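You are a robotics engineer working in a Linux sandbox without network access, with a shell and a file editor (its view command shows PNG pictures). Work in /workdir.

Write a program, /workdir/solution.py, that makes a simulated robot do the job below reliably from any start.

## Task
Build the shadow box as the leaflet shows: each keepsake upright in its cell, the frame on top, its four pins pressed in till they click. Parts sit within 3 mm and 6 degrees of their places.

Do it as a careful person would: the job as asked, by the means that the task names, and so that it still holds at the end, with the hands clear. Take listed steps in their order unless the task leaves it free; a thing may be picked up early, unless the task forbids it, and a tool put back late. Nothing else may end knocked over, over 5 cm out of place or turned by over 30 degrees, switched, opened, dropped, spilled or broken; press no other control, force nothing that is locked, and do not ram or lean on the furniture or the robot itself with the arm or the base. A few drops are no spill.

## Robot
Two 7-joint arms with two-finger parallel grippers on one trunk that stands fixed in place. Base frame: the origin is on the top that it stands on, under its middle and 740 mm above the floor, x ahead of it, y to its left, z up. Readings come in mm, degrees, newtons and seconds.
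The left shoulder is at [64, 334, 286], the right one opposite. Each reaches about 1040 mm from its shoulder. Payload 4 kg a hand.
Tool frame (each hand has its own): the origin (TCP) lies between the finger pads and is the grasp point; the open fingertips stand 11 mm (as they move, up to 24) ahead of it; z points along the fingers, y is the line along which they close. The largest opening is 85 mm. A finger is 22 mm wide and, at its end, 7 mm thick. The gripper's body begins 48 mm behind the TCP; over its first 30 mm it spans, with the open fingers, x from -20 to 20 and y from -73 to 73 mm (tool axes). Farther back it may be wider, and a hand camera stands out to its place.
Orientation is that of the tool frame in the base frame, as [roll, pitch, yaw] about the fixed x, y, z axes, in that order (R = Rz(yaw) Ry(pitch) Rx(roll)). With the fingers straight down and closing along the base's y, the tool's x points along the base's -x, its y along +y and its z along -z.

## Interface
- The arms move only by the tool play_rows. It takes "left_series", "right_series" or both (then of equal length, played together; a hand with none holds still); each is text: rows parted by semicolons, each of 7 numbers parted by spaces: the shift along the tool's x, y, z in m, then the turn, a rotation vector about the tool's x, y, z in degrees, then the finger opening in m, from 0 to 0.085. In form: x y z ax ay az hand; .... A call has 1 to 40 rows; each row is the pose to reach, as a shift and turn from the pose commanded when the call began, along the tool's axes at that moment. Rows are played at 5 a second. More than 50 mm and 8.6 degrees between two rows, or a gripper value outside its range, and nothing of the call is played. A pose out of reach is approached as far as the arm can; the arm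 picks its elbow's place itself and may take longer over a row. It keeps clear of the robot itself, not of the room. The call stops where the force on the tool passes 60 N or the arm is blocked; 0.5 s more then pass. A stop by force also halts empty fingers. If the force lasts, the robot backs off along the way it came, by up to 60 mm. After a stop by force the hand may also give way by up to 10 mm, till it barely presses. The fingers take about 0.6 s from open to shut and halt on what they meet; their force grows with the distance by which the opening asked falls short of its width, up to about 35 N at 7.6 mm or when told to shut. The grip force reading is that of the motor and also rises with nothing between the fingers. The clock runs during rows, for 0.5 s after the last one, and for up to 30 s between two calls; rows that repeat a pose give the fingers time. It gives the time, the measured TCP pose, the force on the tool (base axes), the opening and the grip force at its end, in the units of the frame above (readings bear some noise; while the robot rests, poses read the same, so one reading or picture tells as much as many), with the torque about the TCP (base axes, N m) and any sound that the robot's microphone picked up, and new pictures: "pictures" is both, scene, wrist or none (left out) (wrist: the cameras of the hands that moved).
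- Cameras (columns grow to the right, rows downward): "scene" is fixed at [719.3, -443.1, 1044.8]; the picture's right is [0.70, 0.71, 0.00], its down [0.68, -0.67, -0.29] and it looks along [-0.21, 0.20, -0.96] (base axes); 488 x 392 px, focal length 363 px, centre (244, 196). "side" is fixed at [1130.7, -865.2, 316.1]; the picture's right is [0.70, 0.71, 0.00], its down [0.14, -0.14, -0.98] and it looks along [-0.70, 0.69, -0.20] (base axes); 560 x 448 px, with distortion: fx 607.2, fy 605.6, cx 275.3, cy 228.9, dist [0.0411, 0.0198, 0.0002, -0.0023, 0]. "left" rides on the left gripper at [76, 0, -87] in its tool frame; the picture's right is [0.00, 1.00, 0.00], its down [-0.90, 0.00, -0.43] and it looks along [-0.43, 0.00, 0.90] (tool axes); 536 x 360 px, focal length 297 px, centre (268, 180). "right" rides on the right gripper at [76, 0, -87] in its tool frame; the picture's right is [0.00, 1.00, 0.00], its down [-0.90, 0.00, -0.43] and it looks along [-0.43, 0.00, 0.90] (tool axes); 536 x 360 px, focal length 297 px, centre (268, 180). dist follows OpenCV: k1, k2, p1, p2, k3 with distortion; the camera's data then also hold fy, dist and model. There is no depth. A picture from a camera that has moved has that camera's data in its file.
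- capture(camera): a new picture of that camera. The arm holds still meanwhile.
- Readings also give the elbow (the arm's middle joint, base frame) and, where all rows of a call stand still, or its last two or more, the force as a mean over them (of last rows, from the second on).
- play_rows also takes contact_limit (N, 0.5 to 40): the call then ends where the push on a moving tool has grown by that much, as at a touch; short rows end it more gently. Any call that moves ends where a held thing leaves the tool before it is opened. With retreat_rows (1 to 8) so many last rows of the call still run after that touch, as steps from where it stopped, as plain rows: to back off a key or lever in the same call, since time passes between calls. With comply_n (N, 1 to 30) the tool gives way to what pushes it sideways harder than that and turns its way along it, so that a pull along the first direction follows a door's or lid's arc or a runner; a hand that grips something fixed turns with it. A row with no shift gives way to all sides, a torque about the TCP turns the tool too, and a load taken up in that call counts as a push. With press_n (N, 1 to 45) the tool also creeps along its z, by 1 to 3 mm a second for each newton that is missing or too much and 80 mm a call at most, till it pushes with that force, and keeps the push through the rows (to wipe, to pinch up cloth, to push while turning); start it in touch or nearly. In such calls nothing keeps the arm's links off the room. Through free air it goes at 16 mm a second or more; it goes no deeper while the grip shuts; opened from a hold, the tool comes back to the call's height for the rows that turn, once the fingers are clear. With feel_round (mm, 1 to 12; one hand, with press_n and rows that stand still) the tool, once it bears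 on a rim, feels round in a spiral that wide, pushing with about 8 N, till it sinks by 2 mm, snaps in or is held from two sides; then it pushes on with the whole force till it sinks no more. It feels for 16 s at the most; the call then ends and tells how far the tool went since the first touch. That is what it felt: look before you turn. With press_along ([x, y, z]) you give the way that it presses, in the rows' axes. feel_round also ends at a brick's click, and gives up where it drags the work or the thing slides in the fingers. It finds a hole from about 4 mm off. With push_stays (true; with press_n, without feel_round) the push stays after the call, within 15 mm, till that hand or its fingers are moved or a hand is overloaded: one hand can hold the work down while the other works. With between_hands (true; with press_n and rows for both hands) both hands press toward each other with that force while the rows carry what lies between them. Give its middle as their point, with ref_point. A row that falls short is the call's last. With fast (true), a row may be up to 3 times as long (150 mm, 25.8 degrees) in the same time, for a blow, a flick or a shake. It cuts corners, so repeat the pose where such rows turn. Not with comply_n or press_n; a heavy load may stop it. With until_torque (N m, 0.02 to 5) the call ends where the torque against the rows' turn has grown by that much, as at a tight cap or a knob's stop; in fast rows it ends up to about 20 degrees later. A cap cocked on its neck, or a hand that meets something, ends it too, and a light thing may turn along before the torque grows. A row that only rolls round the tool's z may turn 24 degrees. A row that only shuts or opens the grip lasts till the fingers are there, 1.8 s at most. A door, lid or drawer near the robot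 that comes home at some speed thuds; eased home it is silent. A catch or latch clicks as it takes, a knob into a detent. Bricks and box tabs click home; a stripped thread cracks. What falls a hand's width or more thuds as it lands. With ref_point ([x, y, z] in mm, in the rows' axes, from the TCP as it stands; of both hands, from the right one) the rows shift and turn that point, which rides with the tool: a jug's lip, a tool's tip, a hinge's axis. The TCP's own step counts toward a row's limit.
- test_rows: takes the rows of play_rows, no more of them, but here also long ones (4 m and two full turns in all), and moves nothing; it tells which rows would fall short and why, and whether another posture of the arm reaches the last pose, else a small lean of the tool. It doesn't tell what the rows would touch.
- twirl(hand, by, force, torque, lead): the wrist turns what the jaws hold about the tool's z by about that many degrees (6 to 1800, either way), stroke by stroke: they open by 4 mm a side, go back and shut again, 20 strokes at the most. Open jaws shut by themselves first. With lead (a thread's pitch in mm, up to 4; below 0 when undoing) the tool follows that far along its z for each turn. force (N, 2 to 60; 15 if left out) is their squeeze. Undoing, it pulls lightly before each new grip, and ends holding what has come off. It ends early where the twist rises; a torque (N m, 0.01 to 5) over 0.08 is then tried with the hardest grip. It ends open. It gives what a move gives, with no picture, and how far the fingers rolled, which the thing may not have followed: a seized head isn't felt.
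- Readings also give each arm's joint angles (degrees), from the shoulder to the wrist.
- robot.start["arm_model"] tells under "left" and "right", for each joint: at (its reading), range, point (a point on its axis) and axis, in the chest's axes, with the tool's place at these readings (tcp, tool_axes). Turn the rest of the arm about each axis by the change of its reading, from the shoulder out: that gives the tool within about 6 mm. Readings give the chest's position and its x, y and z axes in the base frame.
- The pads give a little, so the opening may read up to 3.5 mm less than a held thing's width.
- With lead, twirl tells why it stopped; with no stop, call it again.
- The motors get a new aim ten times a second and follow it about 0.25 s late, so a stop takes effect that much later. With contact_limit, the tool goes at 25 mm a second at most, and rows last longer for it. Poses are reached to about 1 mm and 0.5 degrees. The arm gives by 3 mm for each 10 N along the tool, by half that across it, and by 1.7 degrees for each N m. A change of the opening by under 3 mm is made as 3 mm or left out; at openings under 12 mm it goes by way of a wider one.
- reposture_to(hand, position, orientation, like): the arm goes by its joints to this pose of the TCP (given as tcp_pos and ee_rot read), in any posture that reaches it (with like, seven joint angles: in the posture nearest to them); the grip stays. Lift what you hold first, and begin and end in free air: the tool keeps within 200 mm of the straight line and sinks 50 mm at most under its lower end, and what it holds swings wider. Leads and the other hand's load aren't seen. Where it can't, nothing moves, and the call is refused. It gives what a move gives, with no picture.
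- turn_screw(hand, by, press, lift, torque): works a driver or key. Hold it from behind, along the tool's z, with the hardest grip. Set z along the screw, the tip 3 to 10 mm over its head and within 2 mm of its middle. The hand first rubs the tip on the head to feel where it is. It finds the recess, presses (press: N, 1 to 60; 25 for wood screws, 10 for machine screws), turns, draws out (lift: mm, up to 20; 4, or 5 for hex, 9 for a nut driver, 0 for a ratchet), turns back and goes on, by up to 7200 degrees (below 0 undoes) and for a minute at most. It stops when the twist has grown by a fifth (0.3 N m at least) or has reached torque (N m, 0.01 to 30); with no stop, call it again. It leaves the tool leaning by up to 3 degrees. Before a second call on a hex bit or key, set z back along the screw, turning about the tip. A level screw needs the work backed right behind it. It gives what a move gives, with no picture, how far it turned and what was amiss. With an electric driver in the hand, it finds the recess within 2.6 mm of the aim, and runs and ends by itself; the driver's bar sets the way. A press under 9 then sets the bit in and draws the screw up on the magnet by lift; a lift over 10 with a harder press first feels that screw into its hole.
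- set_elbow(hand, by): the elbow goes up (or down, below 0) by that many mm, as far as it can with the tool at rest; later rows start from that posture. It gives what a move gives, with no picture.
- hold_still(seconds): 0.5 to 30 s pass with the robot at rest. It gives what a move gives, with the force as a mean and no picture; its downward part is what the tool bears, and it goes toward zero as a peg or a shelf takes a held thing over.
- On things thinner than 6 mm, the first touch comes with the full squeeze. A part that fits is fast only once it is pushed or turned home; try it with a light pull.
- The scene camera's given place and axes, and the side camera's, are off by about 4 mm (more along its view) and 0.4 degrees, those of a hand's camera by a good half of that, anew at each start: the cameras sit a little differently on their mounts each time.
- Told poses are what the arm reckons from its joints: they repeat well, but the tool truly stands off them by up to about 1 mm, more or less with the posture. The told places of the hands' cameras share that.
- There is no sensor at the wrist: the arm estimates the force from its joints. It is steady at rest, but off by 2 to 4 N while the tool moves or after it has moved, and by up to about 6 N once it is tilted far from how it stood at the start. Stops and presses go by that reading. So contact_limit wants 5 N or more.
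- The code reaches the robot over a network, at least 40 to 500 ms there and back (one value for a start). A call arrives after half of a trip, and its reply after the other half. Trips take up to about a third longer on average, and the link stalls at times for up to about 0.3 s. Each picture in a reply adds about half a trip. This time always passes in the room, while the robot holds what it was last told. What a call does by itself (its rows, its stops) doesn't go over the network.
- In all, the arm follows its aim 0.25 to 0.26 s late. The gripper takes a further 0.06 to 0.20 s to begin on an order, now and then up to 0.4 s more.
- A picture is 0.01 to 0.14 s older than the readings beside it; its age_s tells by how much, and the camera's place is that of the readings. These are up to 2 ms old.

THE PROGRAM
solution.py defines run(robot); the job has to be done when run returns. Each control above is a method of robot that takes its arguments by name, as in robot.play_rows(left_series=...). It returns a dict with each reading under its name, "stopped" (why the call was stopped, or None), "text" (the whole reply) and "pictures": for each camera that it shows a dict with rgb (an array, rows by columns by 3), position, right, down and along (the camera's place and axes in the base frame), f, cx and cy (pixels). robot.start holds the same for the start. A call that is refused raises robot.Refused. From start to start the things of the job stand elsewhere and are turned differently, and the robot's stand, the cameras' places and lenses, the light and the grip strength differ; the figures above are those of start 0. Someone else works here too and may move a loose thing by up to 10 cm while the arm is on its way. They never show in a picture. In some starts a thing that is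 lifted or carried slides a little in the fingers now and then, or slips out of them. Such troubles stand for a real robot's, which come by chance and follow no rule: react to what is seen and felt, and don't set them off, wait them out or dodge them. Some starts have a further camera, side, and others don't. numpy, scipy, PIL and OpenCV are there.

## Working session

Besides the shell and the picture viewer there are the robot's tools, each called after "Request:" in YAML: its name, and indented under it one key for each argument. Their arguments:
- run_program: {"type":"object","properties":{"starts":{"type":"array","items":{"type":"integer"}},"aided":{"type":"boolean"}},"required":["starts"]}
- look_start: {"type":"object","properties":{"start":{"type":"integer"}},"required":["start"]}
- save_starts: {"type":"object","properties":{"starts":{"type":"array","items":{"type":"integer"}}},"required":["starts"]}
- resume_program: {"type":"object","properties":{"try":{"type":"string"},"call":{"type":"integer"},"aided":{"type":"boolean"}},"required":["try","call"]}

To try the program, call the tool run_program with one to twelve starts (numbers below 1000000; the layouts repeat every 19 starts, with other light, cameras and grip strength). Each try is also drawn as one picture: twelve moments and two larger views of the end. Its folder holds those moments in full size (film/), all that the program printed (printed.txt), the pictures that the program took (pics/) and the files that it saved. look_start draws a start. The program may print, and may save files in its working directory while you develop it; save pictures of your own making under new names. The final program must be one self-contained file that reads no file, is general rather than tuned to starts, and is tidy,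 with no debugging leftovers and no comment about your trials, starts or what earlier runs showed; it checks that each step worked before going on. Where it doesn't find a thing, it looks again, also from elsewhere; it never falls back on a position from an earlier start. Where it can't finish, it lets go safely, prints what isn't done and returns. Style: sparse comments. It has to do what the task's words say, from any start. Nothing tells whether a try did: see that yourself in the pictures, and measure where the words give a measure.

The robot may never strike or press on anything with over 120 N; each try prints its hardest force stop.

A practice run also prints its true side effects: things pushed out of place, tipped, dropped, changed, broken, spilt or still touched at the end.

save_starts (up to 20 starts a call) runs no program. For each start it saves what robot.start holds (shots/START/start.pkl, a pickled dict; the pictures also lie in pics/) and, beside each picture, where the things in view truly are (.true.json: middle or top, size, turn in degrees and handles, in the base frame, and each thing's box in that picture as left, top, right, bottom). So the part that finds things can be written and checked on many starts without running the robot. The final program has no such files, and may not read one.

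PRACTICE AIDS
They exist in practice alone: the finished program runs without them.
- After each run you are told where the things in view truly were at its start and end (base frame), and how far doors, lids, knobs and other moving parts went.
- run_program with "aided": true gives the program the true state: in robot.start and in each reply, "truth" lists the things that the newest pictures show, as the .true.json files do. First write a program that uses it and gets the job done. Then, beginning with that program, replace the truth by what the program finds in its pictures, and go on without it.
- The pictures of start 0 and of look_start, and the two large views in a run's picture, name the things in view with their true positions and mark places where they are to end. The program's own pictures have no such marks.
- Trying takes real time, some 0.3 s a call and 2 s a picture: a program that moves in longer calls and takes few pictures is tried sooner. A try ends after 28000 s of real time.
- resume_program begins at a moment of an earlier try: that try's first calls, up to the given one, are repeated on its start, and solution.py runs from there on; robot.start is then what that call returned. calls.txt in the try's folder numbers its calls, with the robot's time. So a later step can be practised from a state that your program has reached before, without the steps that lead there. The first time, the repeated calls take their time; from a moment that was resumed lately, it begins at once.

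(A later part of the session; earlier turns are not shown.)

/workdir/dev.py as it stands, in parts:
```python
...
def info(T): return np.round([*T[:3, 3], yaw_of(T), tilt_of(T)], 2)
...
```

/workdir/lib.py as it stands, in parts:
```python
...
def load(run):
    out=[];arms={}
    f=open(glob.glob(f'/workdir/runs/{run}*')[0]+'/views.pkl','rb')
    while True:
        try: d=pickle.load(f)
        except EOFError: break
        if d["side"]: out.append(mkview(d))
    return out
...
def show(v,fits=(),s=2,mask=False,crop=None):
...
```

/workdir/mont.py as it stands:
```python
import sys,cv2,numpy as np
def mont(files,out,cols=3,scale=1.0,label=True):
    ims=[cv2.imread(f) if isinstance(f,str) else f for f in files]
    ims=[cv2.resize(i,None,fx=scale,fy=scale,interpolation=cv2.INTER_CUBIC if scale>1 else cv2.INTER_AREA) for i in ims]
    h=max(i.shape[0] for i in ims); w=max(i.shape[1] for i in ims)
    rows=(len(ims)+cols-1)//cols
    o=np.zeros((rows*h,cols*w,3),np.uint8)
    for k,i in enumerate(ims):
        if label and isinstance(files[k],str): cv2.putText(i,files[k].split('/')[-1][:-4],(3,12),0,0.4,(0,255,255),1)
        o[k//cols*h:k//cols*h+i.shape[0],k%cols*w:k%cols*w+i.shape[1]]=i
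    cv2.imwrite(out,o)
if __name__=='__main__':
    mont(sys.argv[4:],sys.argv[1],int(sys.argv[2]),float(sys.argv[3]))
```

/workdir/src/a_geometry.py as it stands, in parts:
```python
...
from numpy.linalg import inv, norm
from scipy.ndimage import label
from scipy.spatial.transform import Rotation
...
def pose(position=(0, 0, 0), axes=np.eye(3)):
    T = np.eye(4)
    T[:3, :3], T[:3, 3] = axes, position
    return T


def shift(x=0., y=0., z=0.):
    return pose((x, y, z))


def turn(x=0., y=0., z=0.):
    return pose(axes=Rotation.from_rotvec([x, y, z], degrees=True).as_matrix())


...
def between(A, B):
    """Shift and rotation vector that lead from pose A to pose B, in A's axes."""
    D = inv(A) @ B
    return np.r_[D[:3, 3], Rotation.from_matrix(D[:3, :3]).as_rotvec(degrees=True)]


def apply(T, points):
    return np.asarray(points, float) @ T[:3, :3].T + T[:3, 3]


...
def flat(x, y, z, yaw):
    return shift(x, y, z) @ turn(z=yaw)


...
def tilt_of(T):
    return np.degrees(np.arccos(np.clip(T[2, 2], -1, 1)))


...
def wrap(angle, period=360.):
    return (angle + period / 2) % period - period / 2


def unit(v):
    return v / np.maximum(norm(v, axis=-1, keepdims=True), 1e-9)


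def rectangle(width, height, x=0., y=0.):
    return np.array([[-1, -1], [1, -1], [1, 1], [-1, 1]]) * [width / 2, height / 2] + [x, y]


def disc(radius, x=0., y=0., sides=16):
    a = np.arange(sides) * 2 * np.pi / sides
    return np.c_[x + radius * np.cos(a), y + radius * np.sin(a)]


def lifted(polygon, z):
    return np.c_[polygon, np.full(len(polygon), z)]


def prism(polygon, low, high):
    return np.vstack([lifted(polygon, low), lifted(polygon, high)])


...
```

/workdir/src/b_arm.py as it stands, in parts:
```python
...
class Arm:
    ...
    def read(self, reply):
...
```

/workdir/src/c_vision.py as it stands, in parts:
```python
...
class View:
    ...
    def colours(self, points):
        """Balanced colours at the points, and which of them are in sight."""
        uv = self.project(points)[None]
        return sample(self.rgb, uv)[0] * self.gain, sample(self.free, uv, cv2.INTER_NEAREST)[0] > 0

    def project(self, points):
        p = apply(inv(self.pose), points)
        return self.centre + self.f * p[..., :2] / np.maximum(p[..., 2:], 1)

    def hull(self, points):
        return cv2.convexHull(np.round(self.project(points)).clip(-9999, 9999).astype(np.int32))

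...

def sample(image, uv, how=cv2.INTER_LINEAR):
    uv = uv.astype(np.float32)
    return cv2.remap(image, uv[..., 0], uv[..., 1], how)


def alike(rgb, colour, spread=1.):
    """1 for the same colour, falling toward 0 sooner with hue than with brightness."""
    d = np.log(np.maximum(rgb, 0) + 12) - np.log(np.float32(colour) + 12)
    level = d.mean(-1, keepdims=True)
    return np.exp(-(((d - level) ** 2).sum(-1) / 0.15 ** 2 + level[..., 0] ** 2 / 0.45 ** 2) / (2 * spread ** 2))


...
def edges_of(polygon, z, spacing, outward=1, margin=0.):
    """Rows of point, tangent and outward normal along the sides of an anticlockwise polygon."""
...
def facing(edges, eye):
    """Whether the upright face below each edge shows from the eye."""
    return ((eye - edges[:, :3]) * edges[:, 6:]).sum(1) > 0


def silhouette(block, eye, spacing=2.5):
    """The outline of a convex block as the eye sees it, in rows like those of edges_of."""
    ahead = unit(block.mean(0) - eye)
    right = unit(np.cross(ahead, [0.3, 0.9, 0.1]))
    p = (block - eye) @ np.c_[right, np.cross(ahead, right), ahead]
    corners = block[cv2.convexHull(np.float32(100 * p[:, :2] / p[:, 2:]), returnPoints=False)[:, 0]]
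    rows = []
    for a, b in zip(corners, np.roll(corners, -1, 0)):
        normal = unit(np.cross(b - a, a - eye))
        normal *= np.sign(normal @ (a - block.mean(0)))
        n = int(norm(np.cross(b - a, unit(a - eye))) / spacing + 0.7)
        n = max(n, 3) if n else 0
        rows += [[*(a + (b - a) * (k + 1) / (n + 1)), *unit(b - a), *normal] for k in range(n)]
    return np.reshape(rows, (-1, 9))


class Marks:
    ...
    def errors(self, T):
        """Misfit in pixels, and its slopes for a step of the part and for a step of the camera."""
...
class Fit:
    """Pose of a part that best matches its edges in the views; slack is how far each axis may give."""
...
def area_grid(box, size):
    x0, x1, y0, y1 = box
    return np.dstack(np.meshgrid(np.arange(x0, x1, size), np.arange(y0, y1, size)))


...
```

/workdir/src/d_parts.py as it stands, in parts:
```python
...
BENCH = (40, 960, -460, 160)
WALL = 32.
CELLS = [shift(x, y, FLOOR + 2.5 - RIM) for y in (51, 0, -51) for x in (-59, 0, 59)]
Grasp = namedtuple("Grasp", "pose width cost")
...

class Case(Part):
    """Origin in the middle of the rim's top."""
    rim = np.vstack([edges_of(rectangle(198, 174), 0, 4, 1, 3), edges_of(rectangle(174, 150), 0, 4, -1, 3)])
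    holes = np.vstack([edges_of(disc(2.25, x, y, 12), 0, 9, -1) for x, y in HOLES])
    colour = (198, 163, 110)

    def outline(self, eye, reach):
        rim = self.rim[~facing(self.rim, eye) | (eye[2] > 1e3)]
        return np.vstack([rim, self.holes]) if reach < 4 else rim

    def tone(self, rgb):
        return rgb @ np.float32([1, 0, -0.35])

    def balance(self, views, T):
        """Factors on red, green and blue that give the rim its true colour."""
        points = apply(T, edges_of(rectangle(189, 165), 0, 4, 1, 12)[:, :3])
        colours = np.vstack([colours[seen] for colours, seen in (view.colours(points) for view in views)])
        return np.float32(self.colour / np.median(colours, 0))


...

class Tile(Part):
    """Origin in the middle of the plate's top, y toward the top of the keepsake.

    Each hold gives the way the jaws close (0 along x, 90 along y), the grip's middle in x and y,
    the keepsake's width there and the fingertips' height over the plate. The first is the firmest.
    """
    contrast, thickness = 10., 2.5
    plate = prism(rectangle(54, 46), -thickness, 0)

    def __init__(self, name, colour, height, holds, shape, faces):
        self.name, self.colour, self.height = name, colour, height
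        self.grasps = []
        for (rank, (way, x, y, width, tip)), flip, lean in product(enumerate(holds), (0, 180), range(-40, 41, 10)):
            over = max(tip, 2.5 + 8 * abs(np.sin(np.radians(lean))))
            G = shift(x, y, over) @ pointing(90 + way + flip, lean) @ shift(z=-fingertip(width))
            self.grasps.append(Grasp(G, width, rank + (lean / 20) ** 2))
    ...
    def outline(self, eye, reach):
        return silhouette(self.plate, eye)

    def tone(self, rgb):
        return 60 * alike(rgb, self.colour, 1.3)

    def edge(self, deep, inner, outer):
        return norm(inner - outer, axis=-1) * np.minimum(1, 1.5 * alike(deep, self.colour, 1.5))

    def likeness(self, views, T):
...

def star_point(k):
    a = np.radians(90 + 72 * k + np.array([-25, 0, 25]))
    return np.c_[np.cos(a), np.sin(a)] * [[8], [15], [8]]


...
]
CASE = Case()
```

```bash
cd /workdir && rm -f v/a.png && cat runs/028_start17/log.txt && cat > t5.py <<'E'
from lib import *
vs=load('028_start17')
print(len(vs),[v.name for v in vs])
mont([show(v,s=1) for v in vs[10:]],'v/a.png',3)
E
python3 t5.py
```

```text
  case moved [ 0.2   1.21  2.43 -0.01 -0.01 -0.3 ] 1.00 202.00 [0.06 0.05 0.03]
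calibrated [ 490.23 -198.1    36.      2.01    0.  ] [ 1.11 -1.64  2.25 -0.19  0.09 -0.06] [1.21 1.21 1.22]
  case moved [-2.1   0.22  0.25 -0.   -0.01  0.01] 0.97 192.00 [0.06 0.05 0.03]
calibrated [ 491.03 -198.26   36.      2.27    0.  ] [ 0.8  -3.08 -0.57 -0.08  0.11 -0.19] [1.13 1.16 1.18]
CHECKPOINT cal call 432
25 ['look', 'look', 'look', 'look', 'look', 'look', 'look', 'look', 'look', 'look', 'survey', 'survey', 'survey', 'survey', 'survey', 'survey', 'look', 'look', 'look', 'look', 'look', 'look', 'look', 'look', 'look']
```

View /workdir/v/a.png

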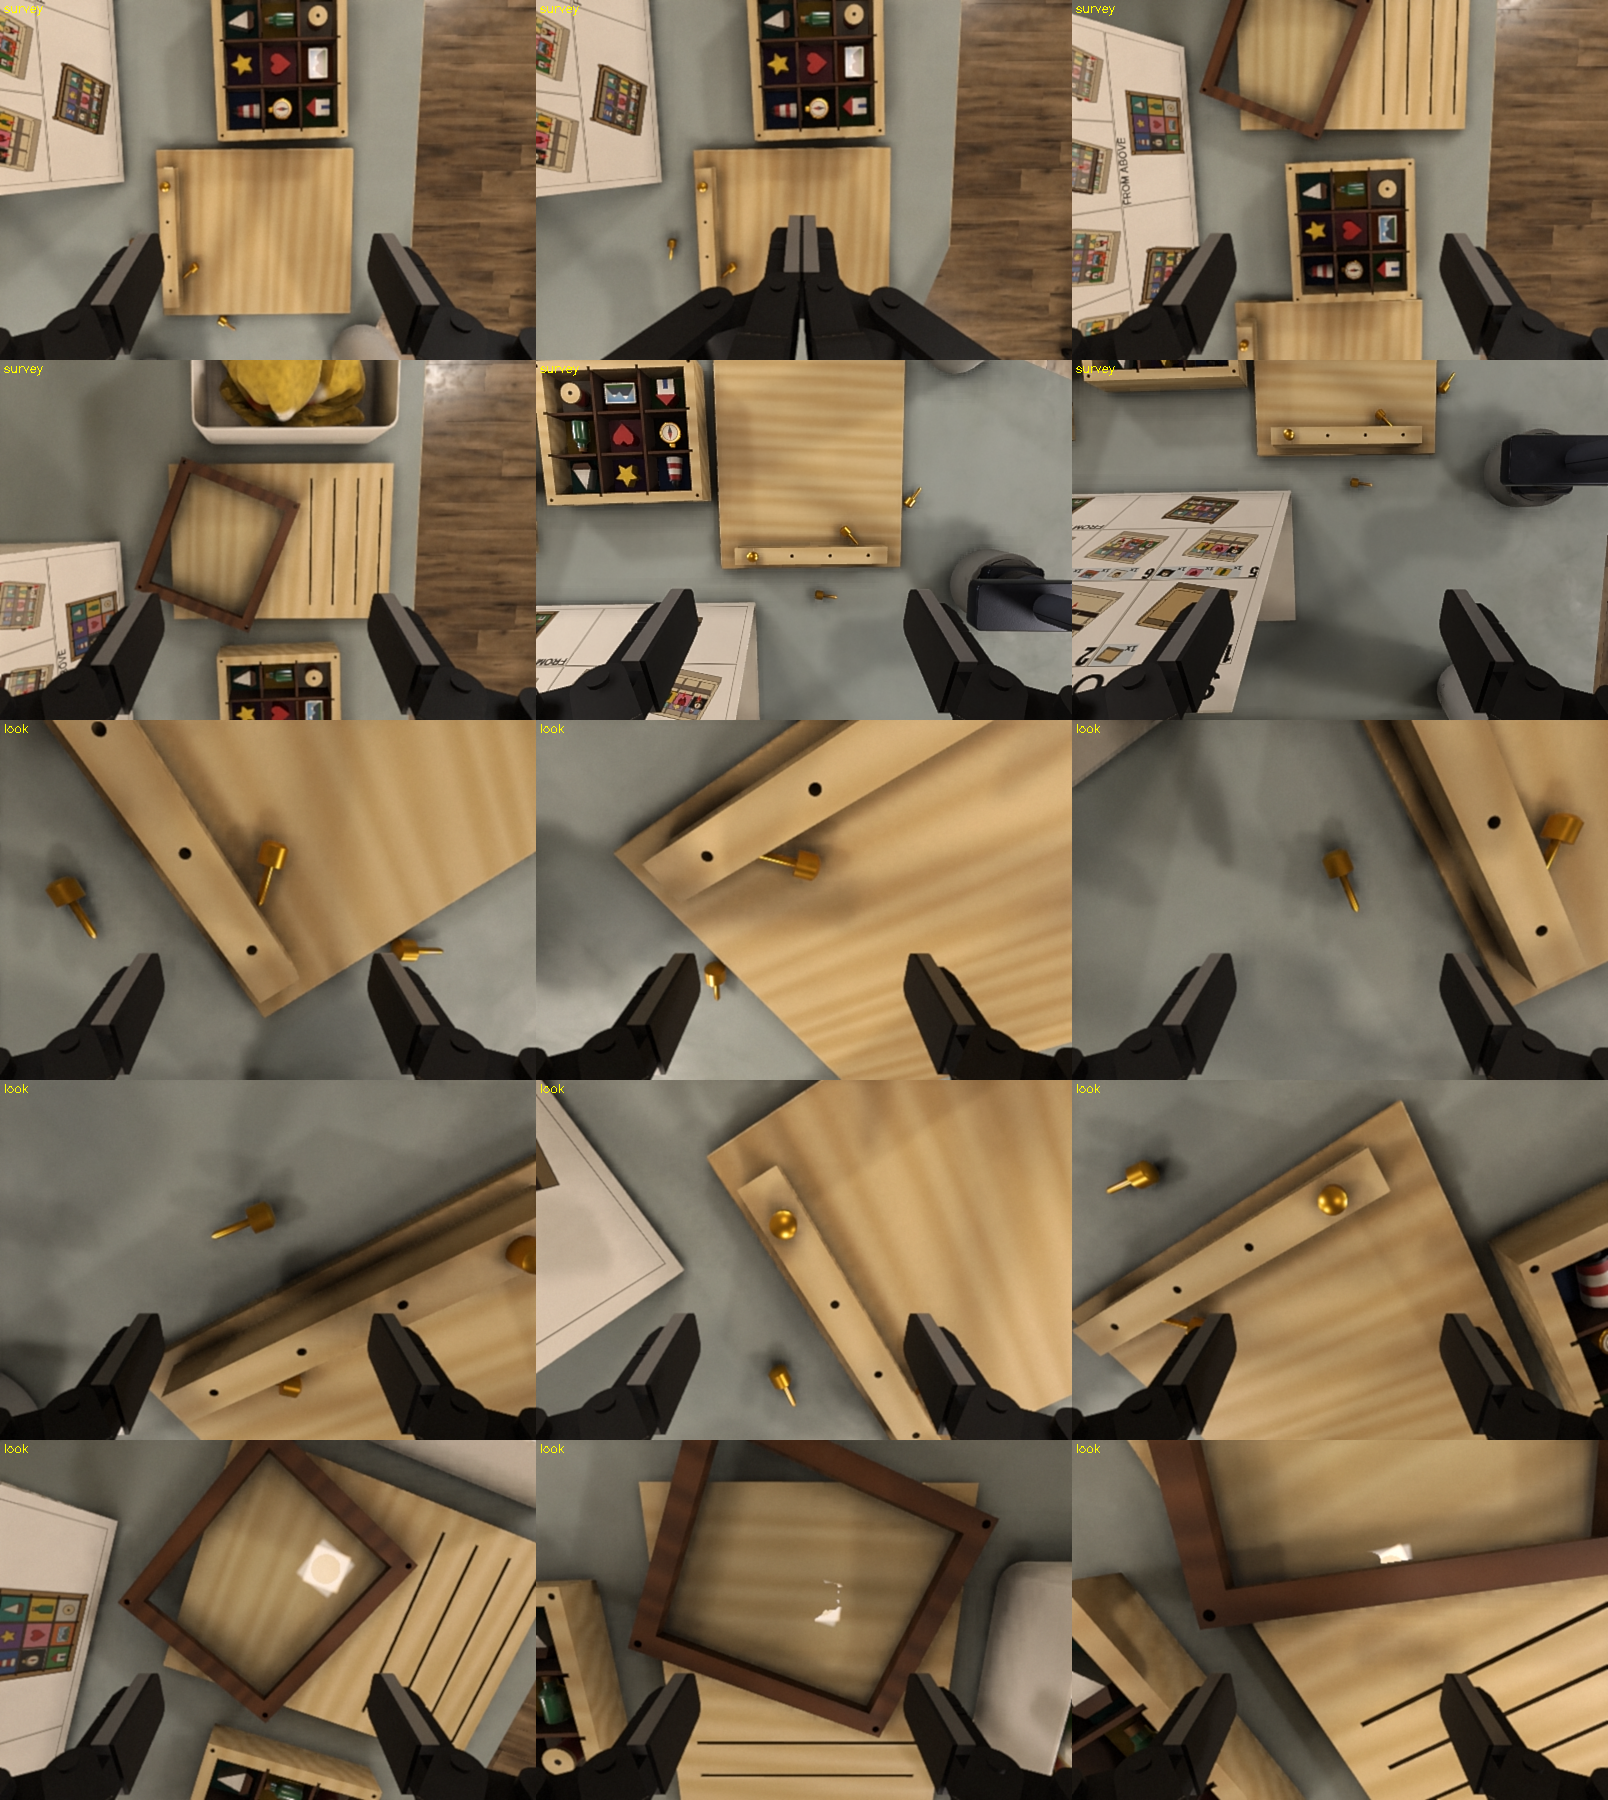

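```bash
cd /workdir && rm -f v/a.png && cat > t5.py <<'E'
from lib import *
vs=load('028_start17')[16:]
ims=[]
for k,c,z,a in ((0,(196.5,-68),14.5,-136),(2,(232,15),6.5,0),(3,(232,15),6.5,0),(0,(232,15),6.5,0),(4,(323,-52),40,0),(5,(323,-52),40,0)):
    g=area_grid((-22,22,-22,22),0.1)[::-1]
    g=g@turn(z=0)[:2,:2].T+c
    uv=vs[k].project(np.dstack([g,np.full(g.shape[:2],z)]))
    im=sample(vs[k].rgb,uv,cv2.INTER_CUBIC).clip(0,255).astype(np.uint8)[...,::-1].copy()
    im[20::50,::4]=255; im[::4,20::50]=255
    ims.append(im)
mont(ims,'v/a.png',3)
E
python3 t5.py
```

```text
(no output)
```

View /workdir/v/a.png

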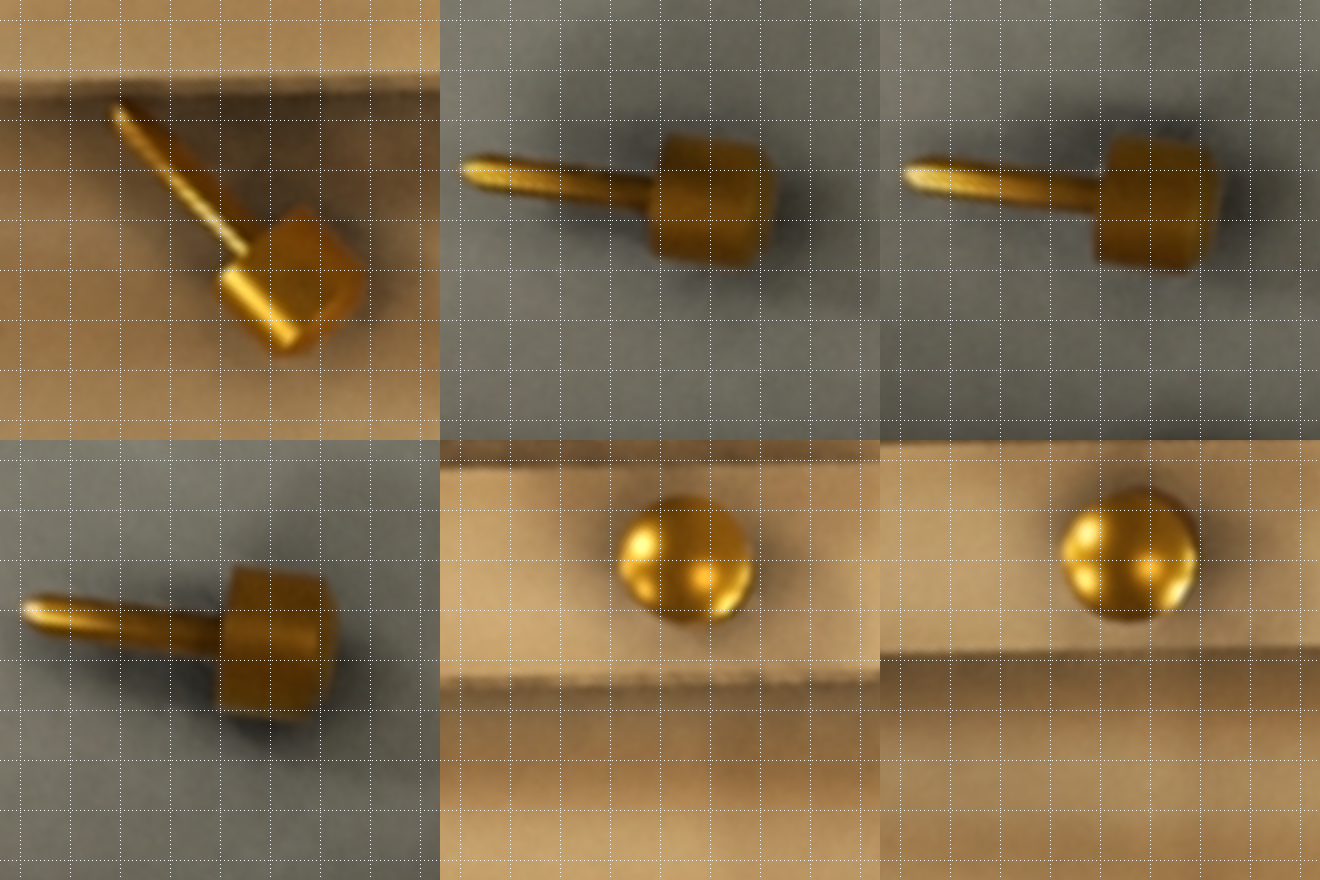

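```bash
cd /workdir && rm -f v/a.png && cat > t5.py <<'E'
from lib import *
vs=load('028_start17')
ims=[]
def ortho(v,T,box,size,pitch=10):
    g=area_grid(box,size)[::-1]
    uv=v.project(apply(T,np.dstack([g,np.zeros(g.shape[:2])])))
    im=sample(v.rgb*v.gain,uv,cv2.INTER_CUBIC).clip(0,255).astype(np.uint8)[...,::-1].copy()
    xs=np.abs(wrap(g[0,:,0],pitch))<size/2; ys=np.abs(wrap(g[:,0,1],pitch))<size/2
    im[np.ix_(ys,np.arange(0,im.shape[1],4))]=255; im[np.ix_(np.arange(0,im.shape[0],4),xs)]=255
    return im
ims=[ortho(vs[14],shift(z=8),(100,420,-340,-20),0.5,20),ortho(vs[14],shift(z=31),(100,420,-340,-20),0.5,20)]
mont(ims,'v/a.png',2)
class B(Part):
    def __init__(s,w,h): s.e=edges_of(rectangle(w,h),0,5,1,3)
    def outline(s,eye,reach): return s.e[~facing(s.e,eye)|(eye[2]>1e3)]
    tone=Case.tone
V=[vs[10],vs[11],vs[14],vs[15]]
for w in (236,238,240,242,244):
  for h in (266,268,270,272,274):
    f=Fit(B(w,h),V,flat(253,-172,8,0),[5,5,.01,.01,.01,3]); print(w,h,info(f.pose),round(f.share,2))
E
python3 t5.py | sort -k8 -n | tail -30
```

```text
236 266 [ 244.82 -174.74    8.      0.89    0.  ] 0.44
236 268 [ 244.84 -173.79    8.      0.92    0.  ] 0.42
236 270 [ 244.82 -172.82    8.      0.93    0.  ] 0.43
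236 272 [ 244.81 -171.8     8.      0.94    0.  ] 0.43
236 274 [ 244.77 -170.77    8.      0.91    0.  ] 0.43
238 266 [ 245.84 -174.71    8.      0.9     0.  ] 0.43
238 268 [ 245.84 -173.74    8.      0.92    0.  ] 0.42
238 270 [ 245.85 -172.8     8.      0.95    0.  ] 0.45
238 272 [ 245.82 -171.79    8.      0.94    0.  ] 0.44
238 274 [ 245.75 -170.74    8.      0.9     0.  ] 0.43
240 266 [ 246.88 -174.72    8.      0.9     0.  ] 0.43
240 268 [ 246.9  -173.76    8.      0.94    0.  ] 0.43
240 270 [ 246.88 -172.8     8.      0.95    0.  ] 0.45
240 272 [ 246.87 -171.8     8.      0.96    0.  ] 0.44
240 274 [ 246.79 -170.75    8.      0.92    0.  ] 0.43
242 266 [ 247.91 -174.71    8.      0.91    0.  ] 0.43
242 268 [ 247.93 -173.74    8.      0.94    0.  ] 0.42
242 270 [ 247.93 -172.78    8.      0.97    0.  ] 0.44
242 272 [ 247.92 -171.76    8.      0.97    0.  ] 0.43
242 274 [ 247.86 -170.77    8.      0.95    0.  ] 0.44
244 266 [ 250.1  -174.7     8.      0.98    0.  ] 0.38
244 268 [ 250.1  -173.74    8.      1.01    0.  ] 0.37
244 270 [ 250.09 -172.79    8.      1.03    0.  ] 0.38
244 272 [ 250.05 -171.78    8.      1.02    0.  ] 0.38
244 274 [ 250.06 -170.75    8.      1.      0.  ] 0.36
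```

View /workdir/v/a.png

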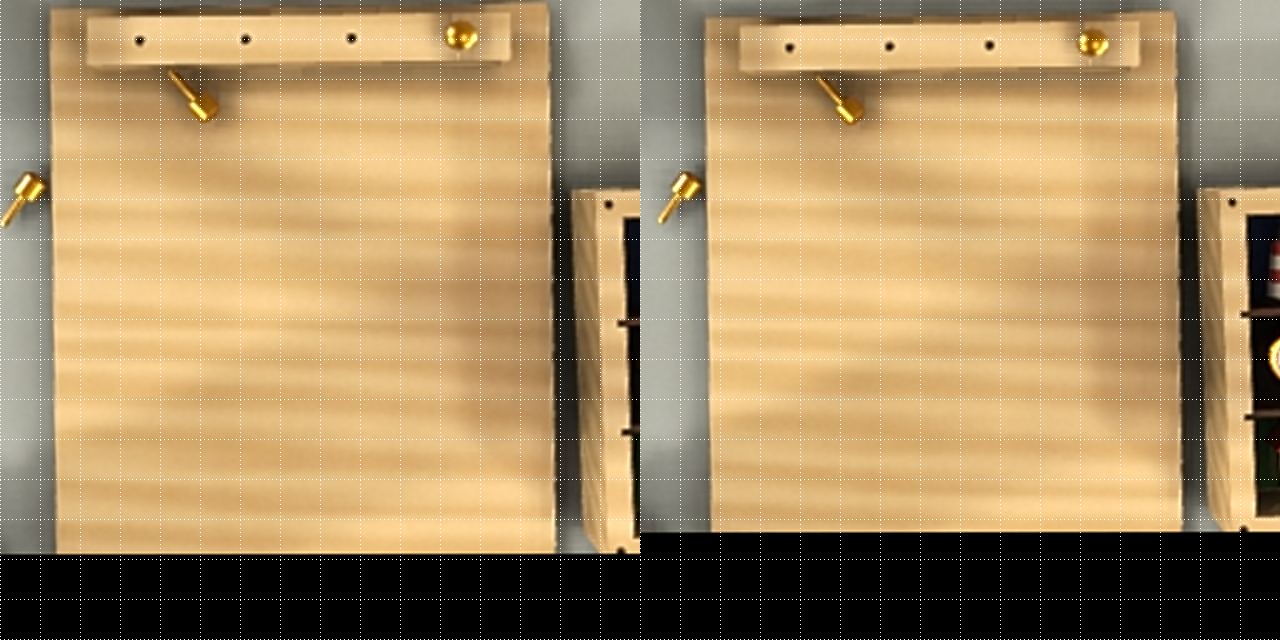

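```bash
cd /workdir && cat > t5.py <<'E'
from lib import *
vs=load('028_start17')
class B(Part):
    def __init__(s,w,h): s.e=edges_of(rectangle(w,h),0,5,1,3)
    def outline(s,eye,reach): return s.e[~facing(s.e,eye)|(eye[2]>1e3)]
    tone=Case.tone
V=[vs[10],vs[11],vs[14],vs[15]]
r=[]
for w in (248,249,250,251,252):
  for h in (282,283,284,285,286,287,288):
    f=Fit(B(w,h),V,flat(251,-166,8,1),[5,5,.01,.01,.01,3]); r.append((round(f.share,2),w,h,info(f.pose)))
for x in sorted(r,key=lambda x:-x[0])[:5]: print(x)
B0=sorted(r,key=lambda x:-x[0])[0][3]; B0=flat(*B0[:4])
class H(Part):
    e=np.vstack([edges_of(disc(2.25,x,0,12),0,9,-1) for x in (-75,-25,25)])
    def outline(s,eye,reach): return s.e
    tone=Case.tone
f=Fit(H(),[vs[14],vs[20],vs[21],vs[16]],flat(250,-53,31,1),[5,5,2,.01,.01,3],(4,2,2)); print(info(f.pose),f.share,between(B0,f.pose))
class F(Part):
    contrast=10.; colour=(100,52,34)
    def __init__(s,w,h,k): s.e=edges_of(rectangle(w,h),0,4,k,3)
    def outline(s,eye,reach): return s.e[~facing(s.e,eye)]
    edge=Tile.edge
V=vs[22:]+[vs[13]]
T=flat(742,-108,27,-22)
print(np.median(V[0].colours(apply(T,edges_of(rectangle(184,160),0,4)[:,:3]))[0],0),np.median(V[2].colours(apply(T,edges_of(rectangle(184,160),0,4)[:,:3]))[0],0))
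for k,W in ((1,(197,198,199)),(-1,(166,167,168,169,170))):
  for w in W:
    f=Fit(F(w,w-24,k),V,T,[3,3,.01,.01,.01,2],(4,2,2)); print(w,info(f.pose),round(f.share,2), np.mean(np.concatenate([m.errors(f.pose)[0][m.strength>.5] for m in f.marks])))
v=vs[16]
for p in ((202,-72,18),(198,-74,18),(220,-90,8),(208,-64,8),(232,30,0),(236,13,12)): print(p,v.colours(np.array([p]))[0])
E
python3 t5.py
```

```text
(np.float32(0.73), 250, 284, array([ 252.6 , -165.94,    8.  ,    1.16,    0.  ]))
(np.float32(0.73), 251, 285, array([ 252.39, -165.78,    8.  ,    1.  ,    0.  ]))
(np.float32(0.72), 251, 284, array([ 252.41, -165.85,    8.  ,    1.04,    0.  ]))
(np.float32(0.71), 250, 283, array([ 252.57, -166.01,    8.  ,    1.24,    0.  ]))
(np.float32(0.71), 250, 285, array([ 252.6 , -165.97,    8.  ,    1.17,    0.  ]))
[249.35 -56.45  30.24   1.39   0.  ] 0.17447302 [ -1.03 109.53  22.24  -0.    -0.     0.23]
[82.52 50.7  31.89] [0. 0. 0.]
197 [ 743.37 -108.69   27.01  -21.72    0.  ] 0.74 -0.46943335949642634
198 [ 743.64 -108.6    27.    -21.7     0.  ] 0.97 0.08063163046478262
199 [ 743.99 -108.32   26.99  -21.73    0.  ] 0.6 0.5968538642795376Traceback (most recent call last):
  File "/workdir/t5.py", line 29, in <module>
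    f=Fit(F(w,w-24,k),V,T,[3,3,.01,.01,.01,2],(4,2,2)); print(w,info(f.pose),round(f.share,2), np.mean(np.concatenate([m.errors(f.pose)[0][m.strength>.5] for m in f.marks])))
  File "/workdir/src/c_vision.py", line 173, in __init__
    marks = [Marks(view, part, T, reach) for view in views]
             ~~~~~^^^^^^^^^^^^^^^^^^^^^^
  File "/workdir/src/c_vision.py", line 132, in __init__
    seen = sample(free, ends, cv2.INTER_NEAREST).all(1)
           ~~~~~~^^^^^^^^^^^^^^^^^^^^^^^^^^^^^^^
  File "/workdir/src/c_vision.py", line 70, in sample
    return cv2.remap(image, uv[..., 0], uv[..., 1], how)
           ~~~~~~~~~^^^^^^^^^^^^^^^^^^^^^^^^^^^^^^^^^^^^
cv2.error: OpenCV(4.12.0) /io/opencv/modules/imgproc/src/imgwarp.cpp:1703: error: (-215:Assertion failed) !_map1.empty() in function 'remap'
```

```bash
cd /workdir && python3 - <<'E'
s=open('src/c_vision.py').read()
s=s.replace('''def sample(image, uv, how=cv2.INTER_LINEAR):
    uv = uv.astype(np.float32)
''','''def sample(image, uv, how=cv2.INTER_LINEAR):
    if not uv.size:
        return np.zeros(uv.shape[:2] + image.shape[2:], image.dtype)
    uv = uv.astype(np.float32)
''')
s=s.replace('''def silhouette(block, eye, spacing=2.5):
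    """The outline of a convex block as the eye sees it, in rows like those of edges_of."""
    ahead = unit(block.mean(0) - eye)
    right = unit(np.cross(ahead, [0.3, 0.9, 0.1]))
    p = (block - eye) @ np.c_[right, np.cross(ahead, right), ahead]
    corners = block[cv2.convexHull(np.float32(100 * p[:, :2] / p[:, 2:]), returnPoints=False)[:, 0]]
''','''def sighted(points, block, eye):
    """The points as an eye that looks at the block sees them, in mm at the block's distance."""
    ahead = block.mean(0) - eye
    right = unit(np.cross(ahead, [0.3, 0.9, 0.1]))
    p = (points - eye) @ np.c_[right, np.cross(unit(ahead), right), unit(ahead)]
    return np.float32(norm(ahead) * p[:, :2] / np.maximum(p[:, 2:], 1))


def beside(edges, block, eye):
    """Those edges that do not overlap the block as the eye sees them."""
    hull = cv2.convexHull(sighted(block, block, eye))
    return edges[[cv2.pointPolygonTest(hull, p.tolist(), True) < -0.8 for p in sighted(edges[:, :3], block, eye)]]


def silhouette(block, eye, spacing=2.5):
    """The outline of a convex block as the eye sees it, in rows like those of edges_of."""
    corners = block[cv2.convexHull(sighted(block, block, eye), returnPoints=False)[:, 0]]
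''')
s=s.replace('''    def hull(self, points):''','''    def point_at(self, uv, z):
        """Where the ray through a pixel meets the level z."""
        eye, ray = self.pose[:3, 3], self.pose[:3, :3] @ np.r_[(uv - self.centre) / self.f, 1]
        return eye + ray * (z - eye[2]) / min(ray[2], -0.05)

    def hull(self, points):''')
open('src/c_vision.py','w').write(s)
s=open('src/d_parts.py').read()
s=s.replace('''class Case(Part):''','''class Painted(Part):
    contrast, colour = 10., None

    def tone(self, rgb):
        return 60 * alike(rgb, self.colour, 1.3)

    def edge(self, deep, inner, outer):
        return norm(inner - outer, axis=-1) * np.minimum(1, 1.5 * alike(deep, self.colour, 1.5))


class Case(Part):''')
s=s.replace('class Tile(Part):','class Tile(Painted):').replace("    contrast, thickness = 10., 2.5\n    plate = prism(rectangle(54, 46), -thickness, 0)","    plate = prism(rectangle(54, 46), -2.5, 0)")
s=s.replace('''        return silhouette(self.plate, eye)

    def tone(self, rgb):
        return 60 * alike(rgb, self.colour, 1.3)

    def edge(self, deep, inner, outer):
        return norm(inner - outer, axis=-1) * np.minimum(1, 1.5 * alike(deep, self.colour, 1.5))
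''','''        return silhouette(self.plate, eye)
''')
s=s.replace('''def star_point(k):''','''class Board(Part):
    """The board that the tiles come on, with the bar for the pins; origin in the middle of its top."""
    body = prism(rectangle(250, 284), -BOARD_TOP, 0)
    tone = Case.tone

    def outline(self, eye, reach):
        return silhouette(self.body, eye, 6)


class Frame(Painted):
    """Origin in the middle of the top face."""
    colour = (88, 50, 33)
    body = prism(rectangle(198, 174), -15, 0)
    rails = ([prism(rectangle(198, 15, 0, y), -15, 0) for y in (79.5, -79.5)]
             + [prism(rectangle(15, 174, x), -15, 0) for x in (91.5, -91.5)])

    def outline(self, eye, reach):
        edges = silhouette(self.body, eye, 4)
        return np.vstack([edges, Case.holes]) if reach < 4 else edges


def lathed(*rings):
    return np.vstack([lifted(disc(radius, sides=20), z) for radius, z in rings])


class Pin(Part):
    """Origin under the middle of the head, z toward its dome. Of a standing pin only the head shows."""
    contrast = 5.
    head = lathed((6.5, 0), (6.5, 9.5), (5.2, 11), (2.5, 12))
    shaft = lathed((1.9, 0), (1.9, -16), (1.3, -18), (0.5, -19))

    def __init__(self, standing):
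        self.standing = standing
        self.bodies = [self.head] if standing else [self.head, self.shaft]

    def outline(self, eye, reach):
        head = silhouette(self.head, eye, 1.5)
        if self.standing:
            return head
        return np.vstack([beside(head, self.shaft, eye), beside(silhouette(self.shaft, eye, 0.8), self.head, eye)])

    def tone(self, rgb):
        return np.minimum(0.55 * rgb[..., 1] - rgb[..., 2], 18)

    def overlap(self, view, brass, T):
        """How well the pin at this pose covers the brass that shows round it."""
        drawn, near = np.zeros((2, *brass.shape), np.uint8)
        for body in self.bodies:
            cv2.fillConvexPoly(drawn, np.int32(16 * cv2.convexHull(np.float32(view.project(apply(T, body))))), 1, shift=4)
        cv2.fillConvexPoly(near, view.hull(T[:3, 3] + prism(disc(20), -6, 6)), 1)
        return (drawn & brass).sum() / max(((drawn & view.free) | (near & brass)).sum(), 1)


def lying(point, heading):
    """Pose of a pin with the middle of its head at the point and its tip toward the heading; x is up."""
    return flat(*point, heading) @ turn(y=-90) @ shift(z=-5.5)


def pins_in(view, box):
    """Fits of the pins that show in the box, the best first."""
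    brass = np.uint8(LYING.tone(view.rgb * view.gain) > 9) & view.free
    brass = cv2.morphologyEx(brass, cv2.MORPH_CLOSE, np.ones((3, 3)))
    depth = cv2.distanceTransform(brass, cv2.DIST_L2, 5)
    blobs, count = label(brass)
    found = []
    for row, column in maximum_position(cv2.GaussianBlur(depth, (0, 0), 1.5), blobs, range(1, count + 1)):
        uv = np.array([column, row])
        low, high = view.point_at(uv, 10), view.point_at(uv, BAR_TOP + 6)
        radius = depth[row, column] * apply(inv(view.pose), low)[2] / view.f
        if not (3.5 < radius < 11 and box[0] < low[0] < box[1] and box[2] < low[1] < box[3]):
            continue
        guess = max((lying(low, heading) for heading in range(0, 360, 15)), key=lambda T: LYING.overlap(view, brass, T))
        fits = []
        for pin, T, slack in ((LYING, guess, [5, 3, 3, 10, 3, .1]), (STANDING, shift(*high[:2], BAR_TOP), [3, 3, .5, .1, .1, .1])):
            fit = Fit(pin, [view], T, slack, (4, 3, 2, 2))
            fit.part, fit.score = pin, pin.overlap(view, brass, fit.pose)
            fits.append(fit)
        found.append(max(fits, key=lambda f: f.score))
    return sorted((fit for fit in found if fit.score > 0.5), key=lambda f: -f.score)


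def star_point(k):''')
s=s.replace("CASE = Case()","CASE, BOARD, FRAME, LYING, STANDING = Case(), Board(), Frame(), Pin(False), Pin(True)")
s=s.replace("WALL = 32.","WALL = 32.\nBOARD_TOP, BAR_TOP = 8., 31.")
open('src/d_parts.py','w').write(s)
s=open('src/a_geometry.py').read()
s=s.replace("from scipy.ndimage import label","from scipy.ndimage import label, maximum_position")
open('src/a_geometry.py','w').write(s)
E
rm -f v/a.png; cat > t5.py <<'E'
from lib import *
import time
vs=load('028_start17')
ims=[]
for k in (10,11,14,15,16,17,18,19,20,21):
    v=vs[k]; t=time.time()
    fs=pins_in(v,BENCH)
    print(k,round(time.time()-t,2))
    for f in fs:
        a=-f.pose[:3,2]
        print('   ',f.part.standing,f.pose[:3,3],round(np.degrees(np.arctan2(a[1],a[0])),1),round(tilt_of(f.pose),1),round(f.score,2),round(f.share,2),f.doubt[:5])
    if k in (16,17,19,20):
        ims.append(show(v,fs,1.5))
        ims.append(cv2.resize(cv2.applyColorMap(np.uint8((LYING.tone(v.rgb*v.gain).clip(-12,18)+12)*8),cv2.COLORMAP_JET),None,fx=1.5,fy=1.5))
mont(ims[:6],'v/a.png',2)
E
python3 t5.py
```

```text
10 0.43
    False [198.48 -70.12   9.41] 130.3 88.9 0.77 0.83 [3.07 0.47 1.44 0.66 1.9 ]
    True [326.2  -42.64  30.91] 86.5 0.0 0.67 0.79 [0.16 0.22 0.5  0.1  0.1 ]
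11 0.34
    True [326.16 -42.61  30.94] 110.4 0.0 0.67 0.79 [0.16 0.22 0.5  0.1  0.1 ]
14 0.51
    False [198.78 -70.57   8.59] 129.8 93.0 0.79 0.73 [3.61 0.25 0.33 0.76 2.23]
    True [324.22 -42.12  30.99] -29.9 0.0 0.76 1.0 [0.16 0.15 0.5  0.1  0.1 ]
    False [ 567.77 -188.93   10.59] -87.7 88.2 0.54 0.52 [2.67 2.01 0.68 1.75 2.42]
15 0.57
    False [ 493.78 -147.83   13.21] -68.3 90.5 0.73 0.9 [3.26 1.21 1.97 5.83 2.92]
    True [324.05 -42.49  31.  ] -123.6 0.0 0.7 0.83 [0.16 0.18 0.5  0.1  0.1 ]
    False [197.24 -73.66   7.6 ] 140.3 90.9 0.69 0.72 [3.41 1.13 0.42 0.94 2.26]
    True [ 124.2  -101.89   30.96] -48.7 0.0 0.59 0.61 [0.24 0.26 0.5  0.1  0.1 ]
    True [418.86 140.65  31.08] 139.1 0.0 0.55 0.69 [0.3  0.24 0.5  0.1  0.1 ]
    True [439.95 104.86  31.01] 115.0 0.0 0.51 0.5 [0.31 0.18 0.5  0.1  0.1 ]
16 0.26
    False [199.8  -70.12  17.1 ] 133.5 96.1 0.87 0.81 [0.58 0.11 0.06 0.34 1.23]
    False [232.13  20.92  -0.04] 170.9 86.8 0.79 0.87 [1.   0.56 0.07 0.53 0.87]
    False [ 113.99 -109.09    6.56] 94.8 93.3 0.71 0.56 [2.04 1.7  0.82 3.45 2.32]
17 0.17
    False [198.73 -73.29   9.17] 138.5 86.5 0.87 0.74 [0.85 0.39 0.08 0.59 1.28]
    False [ 115.64 -106.93   10.97] 136.4 89.5 0.68 0.55 [1.6  1.81 0.18 2.68 2.39]
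18 0.2
    False [197.76 -73.54   9.6 ] 138.3 87.4 0.79 0.66 [0.8  0.58 0.1  0.7  0.99]
    False [230.9   17.76   3.08] 173.3 100.2 0.78 0.96 [0.76 0.07 0.06 0.25 0.79]
19 0.28
    False [337.55 -59.96  18.  ] -68.4 90.9 0.91 0.71 [1.57 0.34 1.44 1.78 2.73]
    False [231.16  16.71   4.1 ] 172.1 92.4 0.75 0.87 [1.09 0.27 0.08 0.39 1.05]
    False [195.8  -90.     2.92] -128.6 88.4 0.56 0.21 [1.25 0.34 1.44 2.04 2.86]
20 0.2
    True [325.48 -42.02  31.18] 25.1 0.0 0.9 0.82 [0.07 0.08 0.42 0.1  0.1 ]
    False [225.2   22.13  -4.99] 175.0 89.3 0.67 0.84 [0.96 0.39 0.64 0.43 0.79]
21 0.2
    True [325.48 -42.    30.52] -81.7 0.0 0.85 0.82 [0.08 0.08 0.4  0.1  0.1 ]
    False [227.09  18.78  -0.55] 173.3 97.4 0.72 0.96 [0.76 0.12 0.39 0.24 0.68]
```

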